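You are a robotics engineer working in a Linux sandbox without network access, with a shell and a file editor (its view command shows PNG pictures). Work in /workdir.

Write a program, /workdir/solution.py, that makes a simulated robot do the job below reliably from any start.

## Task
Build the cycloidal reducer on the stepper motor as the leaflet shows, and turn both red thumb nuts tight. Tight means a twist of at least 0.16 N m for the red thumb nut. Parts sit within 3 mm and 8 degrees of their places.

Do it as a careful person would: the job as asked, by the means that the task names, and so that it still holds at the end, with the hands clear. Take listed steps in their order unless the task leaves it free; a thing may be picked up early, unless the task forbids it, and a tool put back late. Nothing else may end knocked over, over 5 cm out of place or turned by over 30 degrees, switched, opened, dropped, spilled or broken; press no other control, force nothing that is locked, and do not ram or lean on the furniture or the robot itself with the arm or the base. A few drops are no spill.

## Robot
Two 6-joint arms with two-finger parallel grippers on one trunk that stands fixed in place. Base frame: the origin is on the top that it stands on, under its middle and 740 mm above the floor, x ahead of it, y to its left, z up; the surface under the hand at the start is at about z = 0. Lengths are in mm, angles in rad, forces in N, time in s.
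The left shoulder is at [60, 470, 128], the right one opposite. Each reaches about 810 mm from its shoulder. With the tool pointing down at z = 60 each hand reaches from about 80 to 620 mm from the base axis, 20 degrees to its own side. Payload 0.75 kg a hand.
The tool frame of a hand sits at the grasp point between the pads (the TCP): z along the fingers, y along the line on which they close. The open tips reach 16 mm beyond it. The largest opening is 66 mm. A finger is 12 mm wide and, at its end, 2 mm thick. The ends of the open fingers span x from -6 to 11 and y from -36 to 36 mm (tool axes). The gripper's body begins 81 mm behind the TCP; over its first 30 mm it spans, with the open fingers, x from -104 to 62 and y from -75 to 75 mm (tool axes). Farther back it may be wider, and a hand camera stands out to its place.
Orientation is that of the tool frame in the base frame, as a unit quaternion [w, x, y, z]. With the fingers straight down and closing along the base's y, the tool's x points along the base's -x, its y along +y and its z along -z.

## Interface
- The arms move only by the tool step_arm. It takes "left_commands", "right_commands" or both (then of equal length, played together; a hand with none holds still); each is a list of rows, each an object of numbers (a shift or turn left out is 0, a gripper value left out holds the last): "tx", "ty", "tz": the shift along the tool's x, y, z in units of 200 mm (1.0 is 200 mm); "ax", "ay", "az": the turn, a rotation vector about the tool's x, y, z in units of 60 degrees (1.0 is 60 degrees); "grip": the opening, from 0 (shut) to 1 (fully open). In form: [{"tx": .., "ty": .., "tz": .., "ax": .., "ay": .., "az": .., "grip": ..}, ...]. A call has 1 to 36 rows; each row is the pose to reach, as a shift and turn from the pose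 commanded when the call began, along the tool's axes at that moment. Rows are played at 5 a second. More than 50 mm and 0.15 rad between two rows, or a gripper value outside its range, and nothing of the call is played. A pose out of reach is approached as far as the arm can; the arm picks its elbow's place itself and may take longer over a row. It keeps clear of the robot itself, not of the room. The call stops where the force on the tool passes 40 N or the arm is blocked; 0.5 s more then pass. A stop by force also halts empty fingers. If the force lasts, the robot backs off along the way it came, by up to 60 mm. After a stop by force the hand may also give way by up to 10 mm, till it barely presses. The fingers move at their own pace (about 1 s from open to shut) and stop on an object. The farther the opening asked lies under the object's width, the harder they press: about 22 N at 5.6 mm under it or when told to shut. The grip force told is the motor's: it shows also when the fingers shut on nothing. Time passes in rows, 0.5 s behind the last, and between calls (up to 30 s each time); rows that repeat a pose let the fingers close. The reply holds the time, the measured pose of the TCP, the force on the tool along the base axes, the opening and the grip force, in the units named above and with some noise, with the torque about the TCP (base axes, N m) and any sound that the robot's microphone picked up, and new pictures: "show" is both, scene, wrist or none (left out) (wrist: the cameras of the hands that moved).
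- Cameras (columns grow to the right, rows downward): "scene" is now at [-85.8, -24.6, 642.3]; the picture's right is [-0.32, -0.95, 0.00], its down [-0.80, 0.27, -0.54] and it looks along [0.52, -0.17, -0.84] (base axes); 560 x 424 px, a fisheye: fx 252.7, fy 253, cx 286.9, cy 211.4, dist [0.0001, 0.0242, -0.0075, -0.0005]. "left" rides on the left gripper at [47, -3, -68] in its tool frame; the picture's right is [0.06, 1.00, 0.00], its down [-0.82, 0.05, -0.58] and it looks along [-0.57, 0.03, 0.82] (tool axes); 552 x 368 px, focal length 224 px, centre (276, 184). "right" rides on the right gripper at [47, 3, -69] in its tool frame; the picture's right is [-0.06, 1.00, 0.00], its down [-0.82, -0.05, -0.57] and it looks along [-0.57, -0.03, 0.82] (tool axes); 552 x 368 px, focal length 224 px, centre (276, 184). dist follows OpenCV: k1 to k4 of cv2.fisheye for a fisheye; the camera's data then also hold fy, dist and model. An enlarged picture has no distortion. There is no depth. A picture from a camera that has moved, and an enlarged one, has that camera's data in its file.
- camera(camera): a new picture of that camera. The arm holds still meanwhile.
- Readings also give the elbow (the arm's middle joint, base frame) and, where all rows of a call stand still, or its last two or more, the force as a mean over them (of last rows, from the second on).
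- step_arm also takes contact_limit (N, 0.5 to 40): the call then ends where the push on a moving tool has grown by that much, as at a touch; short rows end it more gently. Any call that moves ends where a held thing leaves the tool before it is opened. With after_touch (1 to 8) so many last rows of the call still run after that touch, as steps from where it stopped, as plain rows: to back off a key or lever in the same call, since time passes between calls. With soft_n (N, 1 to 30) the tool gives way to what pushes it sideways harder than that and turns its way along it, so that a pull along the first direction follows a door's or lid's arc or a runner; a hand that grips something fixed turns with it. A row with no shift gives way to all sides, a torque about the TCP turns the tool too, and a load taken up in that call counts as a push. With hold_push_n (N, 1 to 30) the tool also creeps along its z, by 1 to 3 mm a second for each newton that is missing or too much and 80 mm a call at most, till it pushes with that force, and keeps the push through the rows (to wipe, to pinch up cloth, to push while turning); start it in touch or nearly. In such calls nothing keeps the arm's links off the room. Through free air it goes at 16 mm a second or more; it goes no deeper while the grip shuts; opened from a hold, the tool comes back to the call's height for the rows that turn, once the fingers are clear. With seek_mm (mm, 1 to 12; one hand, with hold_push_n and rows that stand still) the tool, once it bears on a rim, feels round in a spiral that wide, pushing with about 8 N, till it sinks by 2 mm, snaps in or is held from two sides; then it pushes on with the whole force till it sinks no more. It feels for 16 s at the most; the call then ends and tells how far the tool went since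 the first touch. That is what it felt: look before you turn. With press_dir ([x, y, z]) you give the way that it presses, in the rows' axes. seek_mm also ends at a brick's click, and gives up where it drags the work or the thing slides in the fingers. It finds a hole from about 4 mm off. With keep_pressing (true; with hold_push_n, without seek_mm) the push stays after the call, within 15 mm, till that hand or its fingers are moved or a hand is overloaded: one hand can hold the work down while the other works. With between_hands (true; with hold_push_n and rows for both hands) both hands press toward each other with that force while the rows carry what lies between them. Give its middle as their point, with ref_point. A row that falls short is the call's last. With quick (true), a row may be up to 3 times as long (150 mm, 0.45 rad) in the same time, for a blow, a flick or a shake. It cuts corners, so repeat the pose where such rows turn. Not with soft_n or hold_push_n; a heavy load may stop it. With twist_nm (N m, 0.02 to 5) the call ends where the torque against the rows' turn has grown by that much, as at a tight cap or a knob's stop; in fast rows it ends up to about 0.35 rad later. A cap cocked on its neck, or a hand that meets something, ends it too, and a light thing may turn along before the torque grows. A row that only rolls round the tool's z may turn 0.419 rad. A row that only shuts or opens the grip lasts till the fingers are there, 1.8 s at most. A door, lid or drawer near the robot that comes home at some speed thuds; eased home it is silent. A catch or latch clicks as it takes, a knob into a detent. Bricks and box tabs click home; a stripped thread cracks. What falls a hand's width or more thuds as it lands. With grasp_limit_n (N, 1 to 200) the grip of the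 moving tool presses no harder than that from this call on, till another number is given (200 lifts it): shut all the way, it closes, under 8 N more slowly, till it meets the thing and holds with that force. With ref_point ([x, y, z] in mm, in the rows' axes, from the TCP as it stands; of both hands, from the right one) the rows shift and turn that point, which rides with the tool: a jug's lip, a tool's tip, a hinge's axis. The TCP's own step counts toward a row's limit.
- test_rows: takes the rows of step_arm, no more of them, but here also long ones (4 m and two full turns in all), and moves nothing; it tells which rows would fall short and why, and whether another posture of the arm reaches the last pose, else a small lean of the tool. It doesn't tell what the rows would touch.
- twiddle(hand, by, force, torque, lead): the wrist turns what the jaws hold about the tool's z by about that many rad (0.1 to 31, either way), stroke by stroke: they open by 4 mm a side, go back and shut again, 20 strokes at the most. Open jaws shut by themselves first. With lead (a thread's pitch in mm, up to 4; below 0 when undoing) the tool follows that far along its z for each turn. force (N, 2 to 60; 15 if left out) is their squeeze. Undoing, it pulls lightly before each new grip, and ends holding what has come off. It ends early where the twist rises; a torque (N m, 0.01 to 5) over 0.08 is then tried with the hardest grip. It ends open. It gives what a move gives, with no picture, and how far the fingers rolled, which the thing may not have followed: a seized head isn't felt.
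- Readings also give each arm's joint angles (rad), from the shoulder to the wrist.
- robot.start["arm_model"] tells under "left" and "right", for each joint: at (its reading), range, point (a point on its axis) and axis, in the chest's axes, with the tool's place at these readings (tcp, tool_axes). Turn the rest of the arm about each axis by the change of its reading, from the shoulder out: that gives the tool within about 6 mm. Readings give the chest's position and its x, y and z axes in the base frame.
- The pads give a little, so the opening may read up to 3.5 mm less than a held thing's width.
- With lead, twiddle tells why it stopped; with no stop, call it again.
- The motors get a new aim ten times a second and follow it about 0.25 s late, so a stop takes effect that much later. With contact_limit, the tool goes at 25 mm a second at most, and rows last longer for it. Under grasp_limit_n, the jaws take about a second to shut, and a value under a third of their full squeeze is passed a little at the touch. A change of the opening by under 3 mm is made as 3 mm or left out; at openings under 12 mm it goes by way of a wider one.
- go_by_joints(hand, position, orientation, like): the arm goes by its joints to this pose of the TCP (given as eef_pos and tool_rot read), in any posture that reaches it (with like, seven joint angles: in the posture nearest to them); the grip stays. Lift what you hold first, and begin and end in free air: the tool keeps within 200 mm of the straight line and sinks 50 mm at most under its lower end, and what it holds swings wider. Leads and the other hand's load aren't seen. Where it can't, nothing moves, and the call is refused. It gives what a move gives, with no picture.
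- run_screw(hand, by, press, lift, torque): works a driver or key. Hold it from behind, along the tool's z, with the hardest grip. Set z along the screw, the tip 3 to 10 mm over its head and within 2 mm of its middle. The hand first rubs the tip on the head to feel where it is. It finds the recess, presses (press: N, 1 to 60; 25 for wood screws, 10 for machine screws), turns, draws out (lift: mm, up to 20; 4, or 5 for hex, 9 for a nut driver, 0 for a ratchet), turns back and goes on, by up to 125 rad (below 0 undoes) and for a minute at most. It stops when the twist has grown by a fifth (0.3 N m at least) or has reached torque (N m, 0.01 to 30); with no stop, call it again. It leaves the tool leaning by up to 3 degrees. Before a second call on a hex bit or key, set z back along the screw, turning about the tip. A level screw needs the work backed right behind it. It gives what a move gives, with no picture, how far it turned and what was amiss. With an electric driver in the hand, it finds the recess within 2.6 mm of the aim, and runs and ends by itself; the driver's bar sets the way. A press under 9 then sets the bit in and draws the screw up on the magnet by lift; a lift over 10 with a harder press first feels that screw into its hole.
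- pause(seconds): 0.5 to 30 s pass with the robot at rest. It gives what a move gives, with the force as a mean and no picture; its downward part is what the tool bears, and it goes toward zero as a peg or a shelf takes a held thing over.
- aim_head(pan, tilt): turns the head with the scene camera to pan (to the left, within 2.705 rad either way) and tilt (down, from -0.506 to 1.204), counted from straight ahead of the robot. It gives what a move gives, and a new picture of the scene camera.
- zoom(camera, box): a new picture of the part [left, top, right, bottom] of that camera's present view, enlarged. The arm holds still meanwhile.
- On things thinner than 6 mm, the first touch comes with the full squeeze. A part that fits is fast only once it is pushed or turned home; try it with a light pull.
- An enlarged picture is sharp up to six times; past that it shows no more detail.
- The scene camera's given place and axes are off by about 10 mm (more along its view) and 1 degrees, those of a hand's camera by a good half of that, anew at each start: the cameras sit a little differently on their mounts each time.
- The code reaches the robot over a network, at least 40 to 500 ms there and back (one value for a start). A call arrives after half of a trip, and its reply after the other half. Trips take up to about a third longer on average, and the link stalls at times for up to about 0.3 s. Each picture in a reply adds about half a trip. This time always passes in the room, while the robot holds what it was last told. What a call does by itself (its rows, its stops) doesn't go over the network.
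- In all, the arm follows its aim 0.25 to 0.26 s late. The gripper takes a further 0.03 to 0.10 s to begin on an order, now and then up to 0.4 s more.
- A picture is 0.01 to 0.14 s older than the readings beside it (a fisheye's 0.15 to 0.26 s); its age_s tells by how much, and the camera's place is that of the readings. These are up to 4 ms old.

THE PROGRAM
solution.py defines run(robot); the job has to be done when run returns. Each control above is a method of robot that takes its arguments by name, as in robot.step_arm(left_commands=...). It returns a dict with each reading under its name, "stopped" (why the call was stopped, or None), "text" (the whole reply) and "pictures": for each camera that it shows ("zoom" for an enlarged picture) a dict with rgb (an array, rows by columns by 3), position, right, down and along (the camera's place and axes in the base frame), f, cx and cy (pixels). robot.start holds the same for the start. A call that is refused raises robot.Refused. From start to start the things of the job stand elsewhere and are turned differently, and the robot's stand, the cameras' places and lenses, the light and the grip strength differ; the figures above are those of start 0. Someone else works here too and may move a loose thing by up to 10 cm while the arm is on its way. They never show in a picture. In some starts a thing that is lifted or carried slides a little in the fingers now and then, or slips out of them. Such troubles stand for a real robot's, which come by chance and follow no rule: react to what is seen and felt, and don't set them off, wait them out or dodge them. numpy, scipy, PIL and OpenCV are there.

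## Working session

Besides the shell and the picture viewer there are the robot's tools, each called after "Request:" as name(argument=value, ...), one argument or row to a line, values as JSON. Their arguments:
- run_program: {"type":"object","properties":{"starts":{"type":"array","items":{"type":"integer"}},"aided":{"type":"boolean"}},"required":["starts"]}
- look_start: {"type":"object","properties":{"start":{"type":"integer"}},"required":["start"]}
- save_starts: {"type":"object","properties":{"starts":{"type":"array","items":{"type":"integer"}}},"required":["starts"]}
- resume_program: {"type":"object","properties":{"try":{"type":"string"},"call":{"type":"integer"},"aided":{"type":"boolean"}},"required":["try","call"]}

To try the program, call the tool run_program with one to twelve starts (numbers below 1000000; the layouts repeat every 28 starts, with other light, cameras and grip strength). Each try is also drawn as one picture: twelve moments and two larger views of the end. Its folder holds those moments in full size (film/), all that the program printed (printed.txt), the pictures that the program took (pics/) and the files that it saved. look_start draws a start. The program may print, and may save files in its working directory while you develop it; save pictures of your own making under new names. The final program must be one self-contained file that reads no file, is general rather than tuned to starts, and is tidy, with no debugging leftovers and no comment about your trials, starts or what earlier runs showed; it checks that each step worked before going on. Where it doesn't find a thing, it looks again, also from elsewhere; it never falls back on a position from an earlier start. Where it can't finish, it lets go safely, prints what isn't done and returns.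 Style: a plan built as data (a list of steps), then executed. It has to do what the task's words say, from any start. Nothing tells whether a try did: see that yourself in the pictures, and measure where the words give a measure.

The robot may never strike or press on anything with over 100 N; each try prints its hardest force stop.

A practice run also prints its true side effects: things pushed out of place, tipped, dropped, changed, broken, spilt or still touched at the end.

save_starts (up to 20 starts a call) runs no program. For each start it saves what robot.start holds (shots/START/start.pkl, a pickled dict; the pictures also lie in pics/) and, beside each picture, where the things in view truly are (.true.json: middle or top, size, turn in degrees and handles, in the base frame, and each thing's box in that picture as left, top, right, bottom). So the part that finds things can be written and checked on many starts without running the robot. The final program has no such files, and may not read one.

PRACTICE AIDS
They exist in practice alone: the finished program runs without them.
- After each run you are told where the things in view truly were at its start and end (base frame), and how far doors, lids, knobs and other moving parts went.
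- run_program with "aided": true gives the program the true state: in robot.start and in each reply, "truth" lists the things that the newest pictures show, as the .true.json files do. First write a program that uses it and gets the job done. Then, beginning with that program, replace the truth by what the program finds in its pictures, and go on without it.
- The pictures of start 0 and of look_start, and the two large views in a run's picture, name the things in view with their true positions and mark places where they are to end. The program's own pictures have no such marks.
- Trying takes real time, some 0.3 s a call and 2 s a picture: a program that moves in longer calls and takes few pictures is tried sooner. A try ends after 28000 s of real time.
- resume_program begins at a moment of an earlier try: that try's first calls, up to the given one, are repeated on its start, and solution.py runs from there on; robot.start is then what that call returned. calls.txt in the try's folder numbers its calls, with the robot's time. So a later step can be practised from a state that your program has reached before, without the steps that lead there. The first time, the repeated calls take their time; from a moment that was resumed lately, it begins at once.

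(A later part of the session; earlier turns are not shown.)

```bash
cd /workdir; ls; wc -l src/* dev/*.py; cat build.py
```

```text
build.py
dev
mont.py
pics
runs
shots
showtruth.py
solution.py
src
start0
   93 src/a_geom.py
  167 src/b_shapes.py
  144 src/c_vision.py
  191 src/d_arm.py
   10 dev/draw.py
   89 dev/fitlib.py
   14 dev/head.py
   21 dev/kin.py
    6 dev/lib.py
   22 dev/m1.py
   26 dev/m2.py
   31 dev/m3.py
   45 dev/m4.py
   10 dev/t1.py
    6 dev/t10.py
   27 dev/t11.py
   27 dev/t12.py
   39 dev/t12b.py
   16 dev/t13.py
   21 dev/t2.py
   17 dev/t3.py
   16 dev/t4.py
   18 dev/t5.py
   24 dev/t6.py
   20 dev/t7.py
    7 dev/t8.py
   43 dev/t9.py
   26 dev/x0.py
   25 dev/x1.py
   19 dev/x2.py
   37 dev/x3.py
   23 dev/x4.py
 1280 total
import glob,sys
t=''.join(open(f).read() for f in sorted(glob.glob('src/*.py')))
for f in sys.argv[1:]: t+=open(f).read()
open('solution.py','w').write(t.rstrip('\n')+'\n')
compile(t,'solution.py','exec')
```

```bash
cd /workdir; cat src/a_geom.py src/b_shapes.py
```

```text
"""Builds the cycloidal reducer on the stepper motor and turns both thumb nuts tight.

The head camera finds the parts.  Everything fine is measured by fitting the parts' edges in the
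picture of the working hand, because the arms' own readings are off by millimetres and degrees.
Poses are 4x4 matrices; lengths are in mm, angles in rad.
"""
import cv2
import numpy as np
from scipy.spatial import ConvexHull
from scipy.spatial.transform import Rotation

TURN = 2 * np.pi
UP = np.array([0.0, 0.0, 1.0])


class Trouble(Exception):
    """An attempt did not work; another one may."""


# ---------------------------------------------------------------- poses

def rot(vector):
    return cv2.Rodrigues(np.asarray(vector, float))[0]


def rotvec(matrix):
    return Rotation.from_matrix(matrix[:3, :3]).as_rotvec()


def pose(place=(0, 0, 0), turn=(0, 0, 0)):
    """A pose from a place and a rotation matrix or vector."""
    out = np.eye(4)
    out[:3, :3] = turn if np.ndim(turn) == 2 else rot(turn)
    out[:3, 3] = place
    return out


def vector(T):
    return np.r_[T[:3, 3], rotvec(T)]


def spin(angle):
    return pose(turn=(0, 0, angle))


def inv(T):
    return pose(-T[:3, :3].T @ T[:3, 3], T[:3, :3].T)


def carry(T, points):
    return np.asarray(points, float) @ T[:3, :3].T + T[:3, 3]


def unit(v):
    return v / (np.linalg.norm(v, axis=-1, keepdims=True) + 1e-12)


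def wrap(angle, period=TURN):
    return (angle + period / 2) % period - period / 2


def heading(T):
    return np.arctan2(T[1, 0], T[0, 0])


def swing(a, b):
    """The shortest rotation that takes direction a to direction b."""
    axis = np.cross(a, b)
    return rot(unit(axis) * np.arctan2(np.linalg.norm(axis), np.dot(a, b)))


def slant(T):
    return np.arccos(np.clip(T[2, 2], -1, 1))


def ring(radius, count):
    angles = np.arange(count) * TURN / count
    return radius * np.c_[np.cos(angles), np.sin(angles)]


def grid(*axes):
    return np.stack(np.meshgrid(*axes, indexing="ij"), -1).reshape(-1, len(axes)).astype(float)


def span(half, step):
    count = int(round(half / step))
    return np.arange(-count, count + 1) * step


def downward(place, yaw):
    """The tool pose with the fingers straight down and the hand camera looking towards yaw."""
    return pose(place, rot((0, 0, yaw)) @ np.diag([-1.0, 1.0, -1.0]))


# ---------------------------------------------------------------- shapes

class Shape:
    """A part made of upright pieces.

    rods: (x, y, foot z, top z, foot radius, top radius); rims: (x, y, z, radius) circles that show;
    slabs: (outline, foot z, top z); lines: (from, to) marks.  pitch is the spacing of edge points.
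    """

    def __init__(self, rods=(), rims=(), slabs=(), lines=(), pitch=1.5, clear=False, outline_only=False):
        self.rods, self.slabs, self.pitch = list(rods), list(slabs), pitch
        self.clear, self.outline_only = clear, outline_only
        self.fixed = []
        for x, y, z, radius in rims:
            arc = ring(radius, max(10, int(TURN * radius / pitch)))
            self.fixed.append((np.c_[arc + (x, y), np.full(len(arc), z)],
                               np.c_[-arc[:, 1], arc[:, 0], np.zeros(len(arc))]))
        for a, b in np.asarray(lines, float):
            points = np.linspace(a, b, int(np.linalg.norm(b - a) / pitch) + 3)[1:-1]
            self.fixed.append((points, np.tile(b - a, (len(points), 1))))
        self.stencils = []
        for outline, _, _ in self.slabs:
            stencil = np.zeros((800, 800), np.uint8)
            cv2.fillPoly(stencil, [np.round(outline * 5 + 400).astype(np.int32)], 1)
            self.stencils.append((cv2.distanceTransform(1 - stencil, cv2.DIST_L2, 3)
                                  - cv2.distanceTransform(stencil, cv2.DIST_L2, 3)) / 5)

    def edges(self, eye):
        """Points and directions of the edges that an eye at this place sees."""
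        pieces = list(self.fixed)
        for x, y, z0, z1, r0, r1 in self.rods:
            towards = eye[:2] - (x, y)
            taper = (r1 - r0) / (z1 - z0)
            cosine = (r0 + taper * (eye[2] - z0)) / (np.hypot(*towards) + 1e-9)
            count = int((z1 - z0) / self.pitch)
            if abs(cosine) < 0.9 and count > 1:
                part = (np.arange(count) + 0.5) / count
                for side in (1, -1):
                    angle = np.arctan2(towards[1], towards[0]) + side * np.arccos(cosine)
                    out = np.array([np.cos(angle), np.sin(angle)])
                    pieces.append((np.c_[(x, y) + (r0 + (r1 - r0) * part)[:, None] * out, z0 + (z1 - z0) * part],
                                   np.tile([*(taper * out), 1], (count, 1))))
        for outline, z0, z1 in self.slabs:
            along = np.roll(outline, -1, 0) - outline
            middle = outline + along / 2
            near = ((eye[:2] - middle) * np.c_[along[:, 1], -along[:, 0]]).sum(1) > 0
            for z, keep in ((z0, near), (z1, ~near | (not self.outline_only))):
                pieces.append((np.c_[middle[keep], np.full(keep.sum(), z)], np.c_[along[keep], np.zeros(keep.sum())]))
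        points, directions = (np.vstack(column) for column in zip(*pieces))
        seen = ~self.hides(points, eye, -0.08)
        return points[seen], unit(directions[seen])

    def hides(self, points, eye, margin):
        """Which of the points this shape, grown by margin, hides from the eye."""
        ray = eye - points
        hidden = np.zeros(len(points), bool)
        for x, y, z0, z1, r0, r1 in self.rods:
            enter = np.maximum((z0 - margin - points[:, 2]) / ray[:, 2], 0)
            leave = (z1 + margin - points[:, 2]) / ray[:, 2]
            off = points[:, :2] - (x, y)
            t = np.clip(-(off * ray[:, :2]).sum(1) / ((ray[:, :2] ** 2).sum(1) + 1e-9), enter, np.maximum(enter, leave))
            radius = np.interp(points[:, 2] + t * ray[:, 2], (z0, z1), (r0, r1))
            hidden |= (leave > enter) & (np.linalg.norm(off + t[:, None] * ray[:, :2], axis=1) < radius + margin)
        for (_, z0, z1), stencil in zip(self.slabs, self.stencils):
            for z in () if self.clear else (z0 + 0.1, (z0 + z1) / 2, z1 - 0.1):
                t = (z - points[:, 2]) / ray[:, 2]
                cell = np.clip(np.round((points[:, :2] + t[:, None] * ray[:, :2]) * 5 + 400), 0, 799).astype(int)
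                hidden |= (t > 0) & (stencil[cell[:, 1], cell[:, 0]] < (margin if margin > 0 else -0.3))
        return hidden


class Hull:
    """A convex body."""

    def __init__(self, corners):
        self.planes = ConvexHull(corners).equations

    def hides(self, points, eye, margin):
        depth = points @ self.planes[:, :3].T + self.planes[:, 3] - margin
        rate = (eye - points) @ self.planes[:, :3].T + 1e-9
        t = -depth / rate
        return np.where(rate < 0, t, 0).max(1).clip(0) < np.where(rate > 0, t, 1).min(1).clip(None, 1)


def eared_outline(radius):
    """The outline of the motor's plate and of the cover: a circle with two ears on the y axis."""
    angles = np.linspace(0, 1.04, 25)
    quarter = [radius * np.c_[np.cos(angles), np.sin(angles)]]
    for corner, count in (((12.77, 61.04), 11), ((6.9, 66.81), 4), ((0, 66.81), 3)):
        quarter.append(np.linspace(quarter[-1][-1], corner, count + 1)[1:])
    quarter = np.vstack(quarter)
    half = np.vstack([quarter[:-1], quarter[:0:-1] * (-1, 1)])
    return np.vstack([half, -half])


def lobed_outline():
    """The disc's cycloid, with a lobe on the x axis."""
    t = np.arange(144) * TURN / 144
    path = PIN_CIRCLE * np.exp(1j * t) + CAM_OFFSET * np.exp(7j * t)
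    normal = PIN_CIRCLE * np.exp(1j * t) + 7 * CAM_OFFSET * np.exp(7j * t)
    edge = path - 7.0 * normal / abs(normal)
    return np.c_[edge.real, edge.imag]


# The motor's frame has its origin on the shaft, in the plate's top face, and its x axis through pin 0.
PLATE_HEIGHT = 60.0
PIN_CIRCLE, CAM_OFFSET = 38.0, 3.0
PINS = ring(PIN_CIRCLE, 7)
POSTS = np.array([[0.0, 56.0], [0.0, -56.0]])
HOLES = ring(21.0, 6)
PIN_TOP, CAM_TOP, SHAFT_TOP, POST_TOP, STUD_TOP = 17.9, 19.0, 33.9, 25.9, 37.9

MOTOR = Shape(
    rods=[rod for x, y in PINS for rod in ((x, y, 0, 16.2, 3, 3), (x, y, 16.2, PIN_TOP, 3, 2.06))]
    + [rod for x, y in POSTS for rod in ((x, y, 0, POST_TOP, 6, 6), (x, y, POST_TOP, 36, 2.92, 2.92),
                                         (x, y, 36, STUD_TOP, 2.92, 1.94))]
    + [(CAM_OFFSET, 0, 0, 17.55, 8, 8), (CAM_OFFSET, 0, 17.55, CAM_TOP, 8, 7.27),
       (0, 0, CAM_TOP, 32, 4, 4), (0, 0, 32, SHAFT_TOP, 4, 3.05)],
    rims=[rim for x, y in PINS for rim in ((x, y, 0, 3), (x, y, PIN_TOP, 2.06))]
    + [rim for x, y in POSTS for rim in ((x, y, 0, 6), (x, y, POST_TOP, 6), (x, y, STUD_TOP, 1.94))]
    + [(CAM_OFFSET, 0, 0, 8), (CAM_OFFSET, 0, CAM_TOP, 7.27), (0, 0, SHAFT_TOP, 3.05)],
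    slabs=[(eared_outline(48.74), -5.58, -0.65)], outline_only=True)
ROLLER = Shape(rods=[(0, 0, 0, 16, 6.5, 6.5)], rims=[(0, 0, 0, 6.5), (0, 0, 16, 6.5), (0, 0, 16, 3.66)], pitch=0.5)
NUT = Shape(rods=[(0, 0, 0, 4, 8.3, 8.3), (0, 0, 4, 13, 10.75, 10.75)],
            rims=[(0, 0, 0, 8.3), (0, 0, 4, 10.75), (0, 0, 13, 10.75), (0, 0, 13, 3.3)], pitch=0.6)
DISC = Shape(rods=[(0, 0, 9.8, 20, 13, 13)], slabs=[(lobed_outline(), 0, 9.8)],
             rims=[(0, 0, 20, 13), (0, 0, 20, 8.64)] + [(x, y, 9.8, 6.93) for x, y in HOLES])
FLANGE = Shape(rods=[(0, 0, 17, 22, 27, 27), (0, 0, 22, 47, 12, 12)],
               rims=[(0, 0, 17, 27), (0, 0, 22, 27), (0, 0, 22, 12), (0, 0, 47, 12), (0, 0, 47, 4.73)], pitch=1.0)
COVER = Shape(rods=[(0, 0, 4, 16, 18, 18)], slabs=[(eared_outline(47), 0, 4)], clear=True,
              rims=[(0, 0, 4, 18), (0, 0, 16, 18), (0, 0, 16, 12.6)] + [(x, y, 4, 3.7) for x, y in POSTS])



# The tool's frame has its z axis along the fingers; their tips are TIP_REACH beyond its origin.
TIP_REACH, TIP_MIDDLE = 16.0, 3.3


def fingertips(gap):
    """The edges of the fingertips that stand out in the hand's picture, in the tool's frame."""
    outer, near, far = np.array([[4.81, 2.64, 0], [4.81, -0.1, 0], [-4.81, -0.1, 0]]) + (TIP_MIDDLE, gap / 2, TIP_REACH)
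    lines = np.array([(outer, outer + (6.15, 13.14, -30)), (near, far), (far, far + (-10.59, 3.03, -30))])
    return Shape(lines=np.vstack([lines, lines * (1, -1, 1)]), pitch=1.0)


def finger_corners(gap, heights):
    """Points round one finger at these heights above its tip."""
    h, along, across = grid(heights, np.linspace(0, 1, 5), (0, 1)).T
    back = np.interp(h, (0, 70, 86), (-4.8, -31, -31))
    front = np.interp(h, (0, 48, 60, 86), (4.8, 14.7, 25, 25))
    inner, outer = np.interp(h, (0, 30, 86), (0, 3, 3)), np.interp(h, (0, 48, 86), (2.6, 23.6, 24.5))
    return np.c_[TIP_MIDDLE + back + (front - back) * along, gap / 2 + inner + (outer - inner) * across, TIP_REACH - h]


def finger_hulls(gap):
    pieces = [finger_corners(gap, heights) for heights in ((0, 30, 48), (48, 60, 70, 76))]
    return [Hull(corners * (1, side, 1)) for corners in pieces for side in (1, -1)]


def hand_points(gap):
    """Points on the fingers, their rail, the cameras and the wrist."""
    finger = finger_corners(gap, np.r_[0:40:4, 40:86:9])
    boxes = [grid(np.linspace(*xs, nx), np.linspace(-y, y, ny), TIP_REACH - np.array(heights))
             for xs, nx, y, ny, heights in (((-36, 35), 6, 79, 12, (84, 122)), ((35, 68), 3, 14, 3, (80, 112)),
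                                            ((-116, -36), 7, 26, 4, (105, 158)), ((-42, 42), 3, 42, 3, (170, 235)))]
    return np.vstack([finger, finger * (1, -1, 1), *boxes])
```

```bash
cd /workdir; cat src/c_vision.py src/d_arm.py
```

```text
# ---------------------------------------------------------------- pictures

class View:
    """One picture with its camera."""

    def __init__(self, picture):
        self.picture = picture
        self.rgb = np.asarray(picture["rgb"])
        axes = np.c_[picture["right"], picture["down"], picture["along"]]
        self.pose = pose(picture["position"], Rotation.from_matrix(axes).as_matrix())
        self.f = picture["f"]
        self.centre = np.array([picture["cx"], picture["cy"]]) - 0.5
        self.size = np.array(self.rgb.shape[1::-1])
        self.tone = np.sqrt(self.rgb.astype(np.float32) + 6) * 16
        self.fields = {}

    def project(self, points):
        """Pixels of points in the camera's frame."""
        flat = points[..., :2] / np.maximum(points[..., 2:], 1e-3)
        if self.picture.get("model") == "fisheye":
            radius = np.linalg.norm(flat, axis=-1, keepdims=True) + 1e-9
            angle = np.arctan(radius)
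            flat = flat / radius * angle * np.polyval([*self.picture["dist"][::-1], 1], angle ** 2)
        return flat * self.f + self.centre

    def rays(self, pixels):
        flat = (np.asarray(pixels, float) - self.centre) / self.f
        return np.concatenate([flat, np.ones_like(flat[..., :1])], -1)

    def shows(self, pixels, border=3):
        return ((pixels > border) & (pixels < self.size - 1 - border)).all(-1)

    def field(self, blur):
        """How clearly an edge runs through each pixel, with its doubled angle, as two channels."""
        if blur not in self.fields:
            smooth = cv2.GaussianBlur(self.tone, (0, 0), 1.0)
            gx, gy = cv2.Sobel(smooth, -1, 1, 0) / 8, cv2.Sobel(smooth, -1, 0, 1) / 8
            xx, yy, xy = (gx * gx).sum(2), (gy * gy).sum(2), (gx * gy).sum(2)
            field = np.dstack([xx - yy, 2 * xy]) / (xx + yy + 6 * np.median(xx + yy) + 0.5)[..., None]
            self.fields[blur] = cv2.GaussianBlur(field, (0, 0), blur)
        return self.fields[blur]

    def outline(self, shape, T, blockers=()):
        """The shape's edge points in sight at pose T, with their pixels and their normals in the picture."""
        points, directions = shape.edges(inv(T)[:3, 3])
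        seen = np.ones(len(points), bool)
        for body, B, margin in blockers:
            seen &= ~body.hides(carry(inv(B) @ T, points), inv(B)[:3, 3], margin)
        points, directions = points[seen], directions[seen]
        pixels = self.project(carry(T, points))
        along = unit(self.project(carry(T, points + 0.01 * directions)) - pixels)
        return points, pixels, np.c_[along[:, 1], -along[:, 0]]

    def scan(self, shape, T, shifts, blockers=(), blur=1.5, most=260):
        """How well the picture's edges match the shape at T after each of these shifts."""
        points, _, normals = self.outline(shape, T, blockers)
        every = max(1, len(points) // most)
        points, normals = carry(T, points[::every]), normals[::every]
        doubled = np.c_[normals[:, 0] ** 2 - normals[:, 1] ** 2, 2 * normals[:, 0] * normals[:, 1]].astype(np.float32)
        scores = np.zeros(len(shifts))
        for first in range(0, len(shifts) if len(points) else 0, 4000):
            pixels = self.project(points + shifts[first:first + 4000, None]).astype(np.float32)
            found = cv2.remap(self.field(blur), pixels, None, cv2.INTER_LINEAR)
            scores[first:first + 4000] = (found * doubled).sum(2).mean(1)
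        return scores

    def nearest_edges(self, pixels, normals, reach):
        """For each pixel, how far along its normal an edge lies, and how clear that edge is (0 to 1)."""
        steps = np.arange(-reach - 1, reach + 1.01, 0.5)
        line = pixels[:, None] + steps[:, None] * normals[:, None]
        across = np.c_[-normals[:, 1], normals[:, 0]][:, None]
        profile = np.mean([cv2.remap(self.tone, (line + k * across).astype(np.float32), None, cv2.INTER_LINEAR,
                                     borderMode=cv2.BORDER_REPLICATE) for k in (-1.5, -0.5, 0.5, 1.5)], 0)
        slope, steps = np.linalg.norm(profile[:, 4:] - profile[:, :-4], axis=2), steps[2:-2]
        peak = np.zeros(slope.shape, bool)
        peak[:, 1:-1] = (slope[:, 1:-1] >= slope[:, 2:]) & (slope[:, 1:-1] > slope[:, :-2])
        merit = peak * slope ** 0.7 * np.exp(-0.5 * (steps / (0.6 * reach)) ** 2)
        best, row = np.clip(merit.argmax(1), 1, len(steps) - 2), np.arange(len(pixels))
        before, at, after = slope[row, best - 1], slope[row, best], slope[row, best + 1]
        offset = steps[best] + 0.25 * np.clip((before - after) / np.minimum(before - 2 * at + after, -1e-6), -2, 2)
        return offset, np.clip((at - 4) / 14, 0, 1) * peak[row, best]

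    def fit(self, shape, T, blockers=(), spread=(5, 5, 5, 0.1, 0.1, 0.1), reaches=(7, 5, 3.5, 2.5, 2, 2), prior=None):
        """Moves the shape from pose T onto the picture's edges.

        spread tells how far the pose may be from the prior one, along and about the shape's own axes.
        """
        prior = T if prior is None else prior
        stiffness = np.diag(1 / np.square(spread))
        for reach in reaches:
            points, pixels, normals = self.outline(shape, T, blockers)
            inside = self.shows(pixels)
            if inside.sum() < 12:
                return Fit(T, 0.0, 0, np.diag(np.square(spread)))
            points, pixels, normals = points[inside], pixels[inside], normals[inside]
            offset, clarity = self.nearest_edges(pixels, normals, reach)
            goal = pixels + offset[:, None] * normals
            for _ in range(3):
                seen = carry(T, points)
                miss = ((self.project(seen) - goal) * normals).sum(1)
                pull = np.c_[normals, -(normals * seen[:, :2]).sum(1) / seen[:, 2]] * (self.f / seen[:, 2:]) @ T[:3, :3]
                jacobian = np.c_[pull, np.cross(points, pull)]
                weight = clarity / (1 + (miss / (reach / 4)) ** 2) ** 2 / (reach / 3) ** 2
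                away = inv(prior) @ T
                information = jacobian.T @ (jacobian * weight[:, None]) + stiffness
                step = -np.linalg.solve(information, jacobian.T @ (weight * miss)
                                        + stiffness @ np.r_[away[:3, 3], rotvec(away)])
                T = T @ pose(step[:3], step[3:])
        hits = (np.minimum(clarity * 3, 1) * (abs(miss) < 0.9)).sum()
        return Fit(T, hits / len(points), hits, np.linalg.inv(information))

    def search(self, shape, T, blockers=(), far=(8, 8, 8), turns=(0,), spread=(5, 5, 5, 0.1, 0.1, 0.1), tries=3):
        """The best fit within far of pose T (along the shape's own axes), also turned about its axis."""
        step = max(2.5 * T[2, 3] / self.f, max(far) / 16)
        blur = round(max(1.5, 0.6 * step * self.f / T[2, 3]), 0)
        sight = unit(T[:3, 3])
        axes = swing(UP, sight)
        reach = np.linalg.norm(axes.T @ T[:3, :3] * far, axis=1)
        shifts = grid(span(reach[0], step), span(reach[1], step), span(reach[2], 2.5 * step)) @ axes.T
        shifts = shifts[(np.square(shifts @ T[:3, :3] / (np.array(far) + step)).sum(1)) <= 1]
        starts = []
        for turn in turns:
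            scores = self.scan(shape, T @ spin(turn), shifts, blockers, blur)
            for _ in range(tries):
                best = scores.argmax()
                starts.append((scores[best], pose(shifts[best]) @ T @ spin(turn)))
                scores[np.linalg.norm(shifts - shifts[best], axis=1) < 3.5 * step] = -1
        starts.sort(key=lambda start: -start[0])
        fits = [self.fit(shape, S, blockers, spread) for _, S in starts[:tries]]
        return max(fits, key=lambda fit: fit.hits * fit.share)


class Fit:
    """A pose in the camera's frame, the share and number of edge points that agree, and its covariance."""

    def __init__(self, T, share, hits, covariance):
        self.T, self.share, self.hits, self.covariance = T, share, hits, covariance

    def doubt(self, point=(0, 0, 0)):
        """How unsure the sideways place of this point of the shape is."""
        jacobian = np.c_[np.eye(3), np.cross(np.eye(3), point).T][:2]
        return np.sqrt(np.trace(jacobian @ self.covariance @ jacobian.T))


# ---------------------------------------------------------------- arms

JOINTS = [0, 1, 3, 4, 5, 6]
JOINT_AXES = np.eye(3)[[2, 1, 1, 2, 1, 2]]
FULL_GAP = 66.0
LEAST_BEND = 0.25       # of the elbow
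ROOM_BEHIND = 45.0      # how far the upper arm may swing out sideways behind its shoulder


class Linkage:
    """The geometry of one arm, and what its pictures have told about its errors.

    The errors are the shoulder's shift (3), the joints' offsets (6), their sag (3), and the
    camera's shift (3) and turn (3) on its mount.
    """

    def __init__(self, start, side):
        model = start["arm_model"][side]
        shoulder, elbow, wrist = np.array(model["point"])[[1, 3, 5]]
        self.shoulder = shoulder + start["chest position"]
        self.limits = np.array(model["range"])[JOINTS] + (0.08, -0.08)
        self.upper, self.fore, self.hand = np.linalg.norm([elbow - shoulder, wrist - elbow, model["tcp"] - wrist], axis=1)
        self.signs = np.where(JOINT_AXES[:, 2], np.sign(model["axis"][0][2]), 1)
        q = np.array(model["at"])[JOINTS] * self.signs
        upper = rot(-q[1] * JOINT_AXES[1]) @ rot(-q[0] * UP) @ (elbow - shoulder)
        self.crank = np.arctan2(upper[0], upper[2])
        self.links = np.array([0 * UP, upper * (1, 0, 1), self.fore * UP, 0 * UP, self.hand * UP, 0 * UP])
        self.given_mount = inv(self.nominal(q)) @ View(start["pictures"][side]).pose
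        self.errors = np.zeros(18)
        self.doubt = np.diag(np.square([12, 12, 2] + [0.035] * 6 + [0.02] * 3 + [8] * 3 + [0.012] * 3))

    def nominal(self, q):
        """The tool's pose as the robot reckons it."""
        place, axes = self.shoulder, np.eye(3)
        for angle, axis, link in zip(q, JOINT_AXES, self.links):
            axes = axes @ rot(angle * axis)
            place = place + axes @ link
        return pose(place, axes)

    def deflection(self, q, errors):
        upper, fore, hand = np.sin([q[1] + self.crank, q[1] + q[2], q[1] + q[2] + q[4]])
        return errors[3:9] + (0, errors[9] * (upper + 0.6 * fore + 0.2 * hand), errors[10] * (fore + 0.35 * hand),
                              0, errors[11] * hand, 0)

    def tool(self, q, errors=None):
        """Where the tool truly is at these joint readings."""
        errors = self.errors if errors is None else errors
        return pose(errors[:3]) @ self.nominal(q + self.deflection(q, errors))

    def mount(self, errors=None):
        """The camera's pose in the tool's frame."""
        errors = self.errors if errors is None else errors
        return pose(errors[12:15]) @ self.given_mount @ pose(turn=errors[15:18])

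    def posture(self, T):
        """The joint readings for tool pose T, and how far the reach keeps the tool from it."""
        wrist = T[:3, 3] - self.hand * T[:3, 2] - self.shoulder - self.errors[:3]
        bearing, radius, height = np.arctan2(wrist[1], wrist[0]), np.hypot(*wrist[:2]), wrist[2]
        back = self.crank - np.arcsin(min(0.6, ROOM_BEHIND / self.upper / (abs(np.sin(bearing)) + 1e-6)))
        nearest = self.upper * np.sin(back) + np.sqrt(max(self.fore ** 2 - (height - self.upper * np.cos(back)) ** 2, 0))
        longest = abs(self.upper + self.fore * np.exp(1j * LEAST_BEND))
        reached = np.clip(radius, nearest, np.sqrt(max(longest ** 2 - height ** 2, 0)))
        bend = np.arccos(np.clip((reached ** 2 + height ** 2 - self.upper ** 2 - self.fore ** 2)
                                 / (2 * self.upper * self.fore), -1, 1))
        lean = np.arctan2(reached, height) - np.angle(self.upper + self.fore * np.exp(1j * bend))
        rest = (rot(bearing * UP) @ rot((lean + bend) * JOINT_AXES[1])).T @ T[:3, :3]
        q = np.array([bearing, lean - self.crank, bend + self.crank, np.arctan2(rest[1, 2], rest[0, 2]),
                      np.arccos(np.clip(rest[2, 2], -1, 1)), np.arctan2(rest[2, 1], -rest[2, 0])])
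        q -= self.deflection(q - self.deflection(q, self.errors), self.errors)
        within = np.clip(q, *self.limits.T)
        return within, abs(radius - reached) + self.hand * abs(within - q).max()

    def learn(self, miss, noise):
        """A Kalman step that shrinks miss(errors).  Returns the miss that is left, or None if it is absurd."""
        errors = self.errors
        for _ in range(2):
            now = miss(errors)
            jacobian = np.array([miss(errors + 1e-4 * nudge) - now for nudge in np.eye(18)]).T / 1e-4
            surprise = now + jacobian @ (self.errors - errors)
            weight = np.linalg.inv(jacobian @ self.doubt @ jacobian.T + noise)
            gain = self.doubt @ jacobian.T @ weight
            errors = self.errors - gain @ surprise
        if surprise @ weight @ surprise > 60:
            return None
        self.errors, self.doubt = errors, self.doubt - gain @ jacobian @ self.doubt
        return miss(errors)


class Arm(Linkage):
    """One arm, steered joint by joint.

    A joint stays put until its command leads it by more than its friction band.  The middle and the
    half width of each band are learnt from every move and added to the commands.
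    """

    def __init__(self, robot, side):
        super().__init__(robot.start, side)
        self.robot, self.side = robot, side
        self.read(robot.start)
        self.aim, self.in_step = self.q.copy(), False
        self.opening = FULL_GAP
        self.friction = np.array([[0, -6, 0, 0, 0, 0], [6, 11, 7, 2, 2, 6]]).T * 1e-3
        self.friction_doubt = np.array([np.diag([0.008 ** 2, (0.2 * band) ** 2]) for band in self.friction[:, 1]])

    def read(self, reply):
        self.q = np.array(reply[self.side + "_joint angles"])[JOINTS] * self.signs
        self.gap = reply[self.side + "_finger_gap"]
        self.force = np.array(reply[self.side + "_force"])
        return reply

    def here(self):
        return self.tool(self.q)

    def eye(self):
        return self.here() @ self.mount()

    def jump(self, q):
        """Goes to q in one go through free air; after that the commanded pose is known exactly."""
        T = self.nominal(q)
        x, y, z, w = Rotation.from_matrix(T[:3, :3]).as_quat().tolist()
        self.read(self.robot.go_by_joints(hand=self.side, position=T[:3, 3].tolist(), orientation=[w, x, y, z],
                                          like=np.insert(q * self.signs, 2, 0).tolist()))
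        self.aim, self.in_step = q.copy(), True

    def play(self, aims, **options):
        """Commands these joint angles, one set a row."""
        rows, start = [], inv(self.nominal(self.aim))
        for aim in aims:
            step = start @ self.nominal(aim)
            values = [*step[:3, 3] / 200, *rotvec(step) / (np.pi / 3), self.opening / FULL_GAP]
            rows.append(dict(zip(("tx", "ty", "tz", "ax", "ay", "az", "grip"), map(float, values))))
        reply = self.read(self.robot.step_arm(**{self.side + "_commands": rows}, **options))
        self.aim = np.array(aims[-1])
        if reply["stopped"]:
            self.lose_step()
        return reply

    def lose_step(self):
        """After a move that the robot steered itself, the commanded pose is only roughly known."""
        self.aim, self.in_step = self.q.copy(), False

    def grip(self, opening, **options):
        self.opening = float(np.clip(opening, 0, FULL_GAP))
        self.play([self.aim] * 2, **options)

    def follow(self, corners, pace=30.0, learn=True, **options):
        """Drives the joints straight from corner to corner, by at most pace mm a row."""
        path = [self.q]
        for corner in corners:
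            probes = [self.nominal(q) for q in np.linspace(path[-1], corner, 5)]
            steps = [inv(a) @ b for a, b in zip(probes, probes[1:])]
            count = max(max(np.linalg.norm(step[:3, 3]) / pace, np.linalg.norm(rotvec(step)) / 0.1) for step in steps)
            path += list(np.linspace(path[-1], corner, int(4 * count) + 2)[1:])
        path = np.array(path)
        middle, band = self.friction.T
        aims, senses = [self.aim], np.zeros(6)
        for before, q in zip(path, path[1:]):
            senses = np.where(abs(q - before) > 1e-4, np.sign(q - before), senses) * (np.ptp(path, axis=0) > 0.0011)
            aims.append(np.where(senses == 0, aims[-1], q + middle + senses * band))
        aims = aims[1:] + aims[-1:]
        for first in range(0, len(aims), 24):
            if self.play(aims[first:first + 24], **options)["stopped"]:
                raise Trouble("the %s arm was stopped on its way" % self.side)
        if learn:
            self.learn_friction(path, senses)

    def learn_friction(self, path, senses):
        """Updates the friction bands by where the joints came to rest."""
        travel = np.ptp(path, axis=0)[:5].max()
        for joint, sense in enumerate(senses):
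            band = self.friction[joint, 1]
            doubt = self.friction_doubt[joint] + np.diag([(0.0005 + 0.008 * travel) ** 2, (band * (0.02 + 0.1 * travel)) ** 2])
            if sense:
                short = path[-1, joint] - self.q[joint]
                if abs(self.q[joint] - path[0, joint]) < 0.001:
                    short += sense * 0.001
                row = np.array([1, sense])
                gain = doubt @ row / (row @ doubt @ row + (0.004 if joint in (2, 4) else 0.002) ** 2)
                self.friction[joint] += gain * np.clip(short, -0.02, 0.02)
                self.friction[joint, 1] = np.clip(self.friction[joint, 1], 0.001, 0.03)
                doubt -= np.outer(gain, row @ doubt)
            self.friction_doubt[joint] = doubt

    def glide(self, T, pace=12.0, **options):
        """Moves the tool along a straight line to pose T."""
        start = self.here()
        step = inv(start) @ T
        parts = np.linspace(0, 1, int(np.linalg.norm(step[:3, 3]) / 12) + 2)[1:]
        self.follow([self.posture(start @ pose(step[:3, 3] * part, rotvec(step) * part))[0] for part in parts],
                    pace, **options)
```

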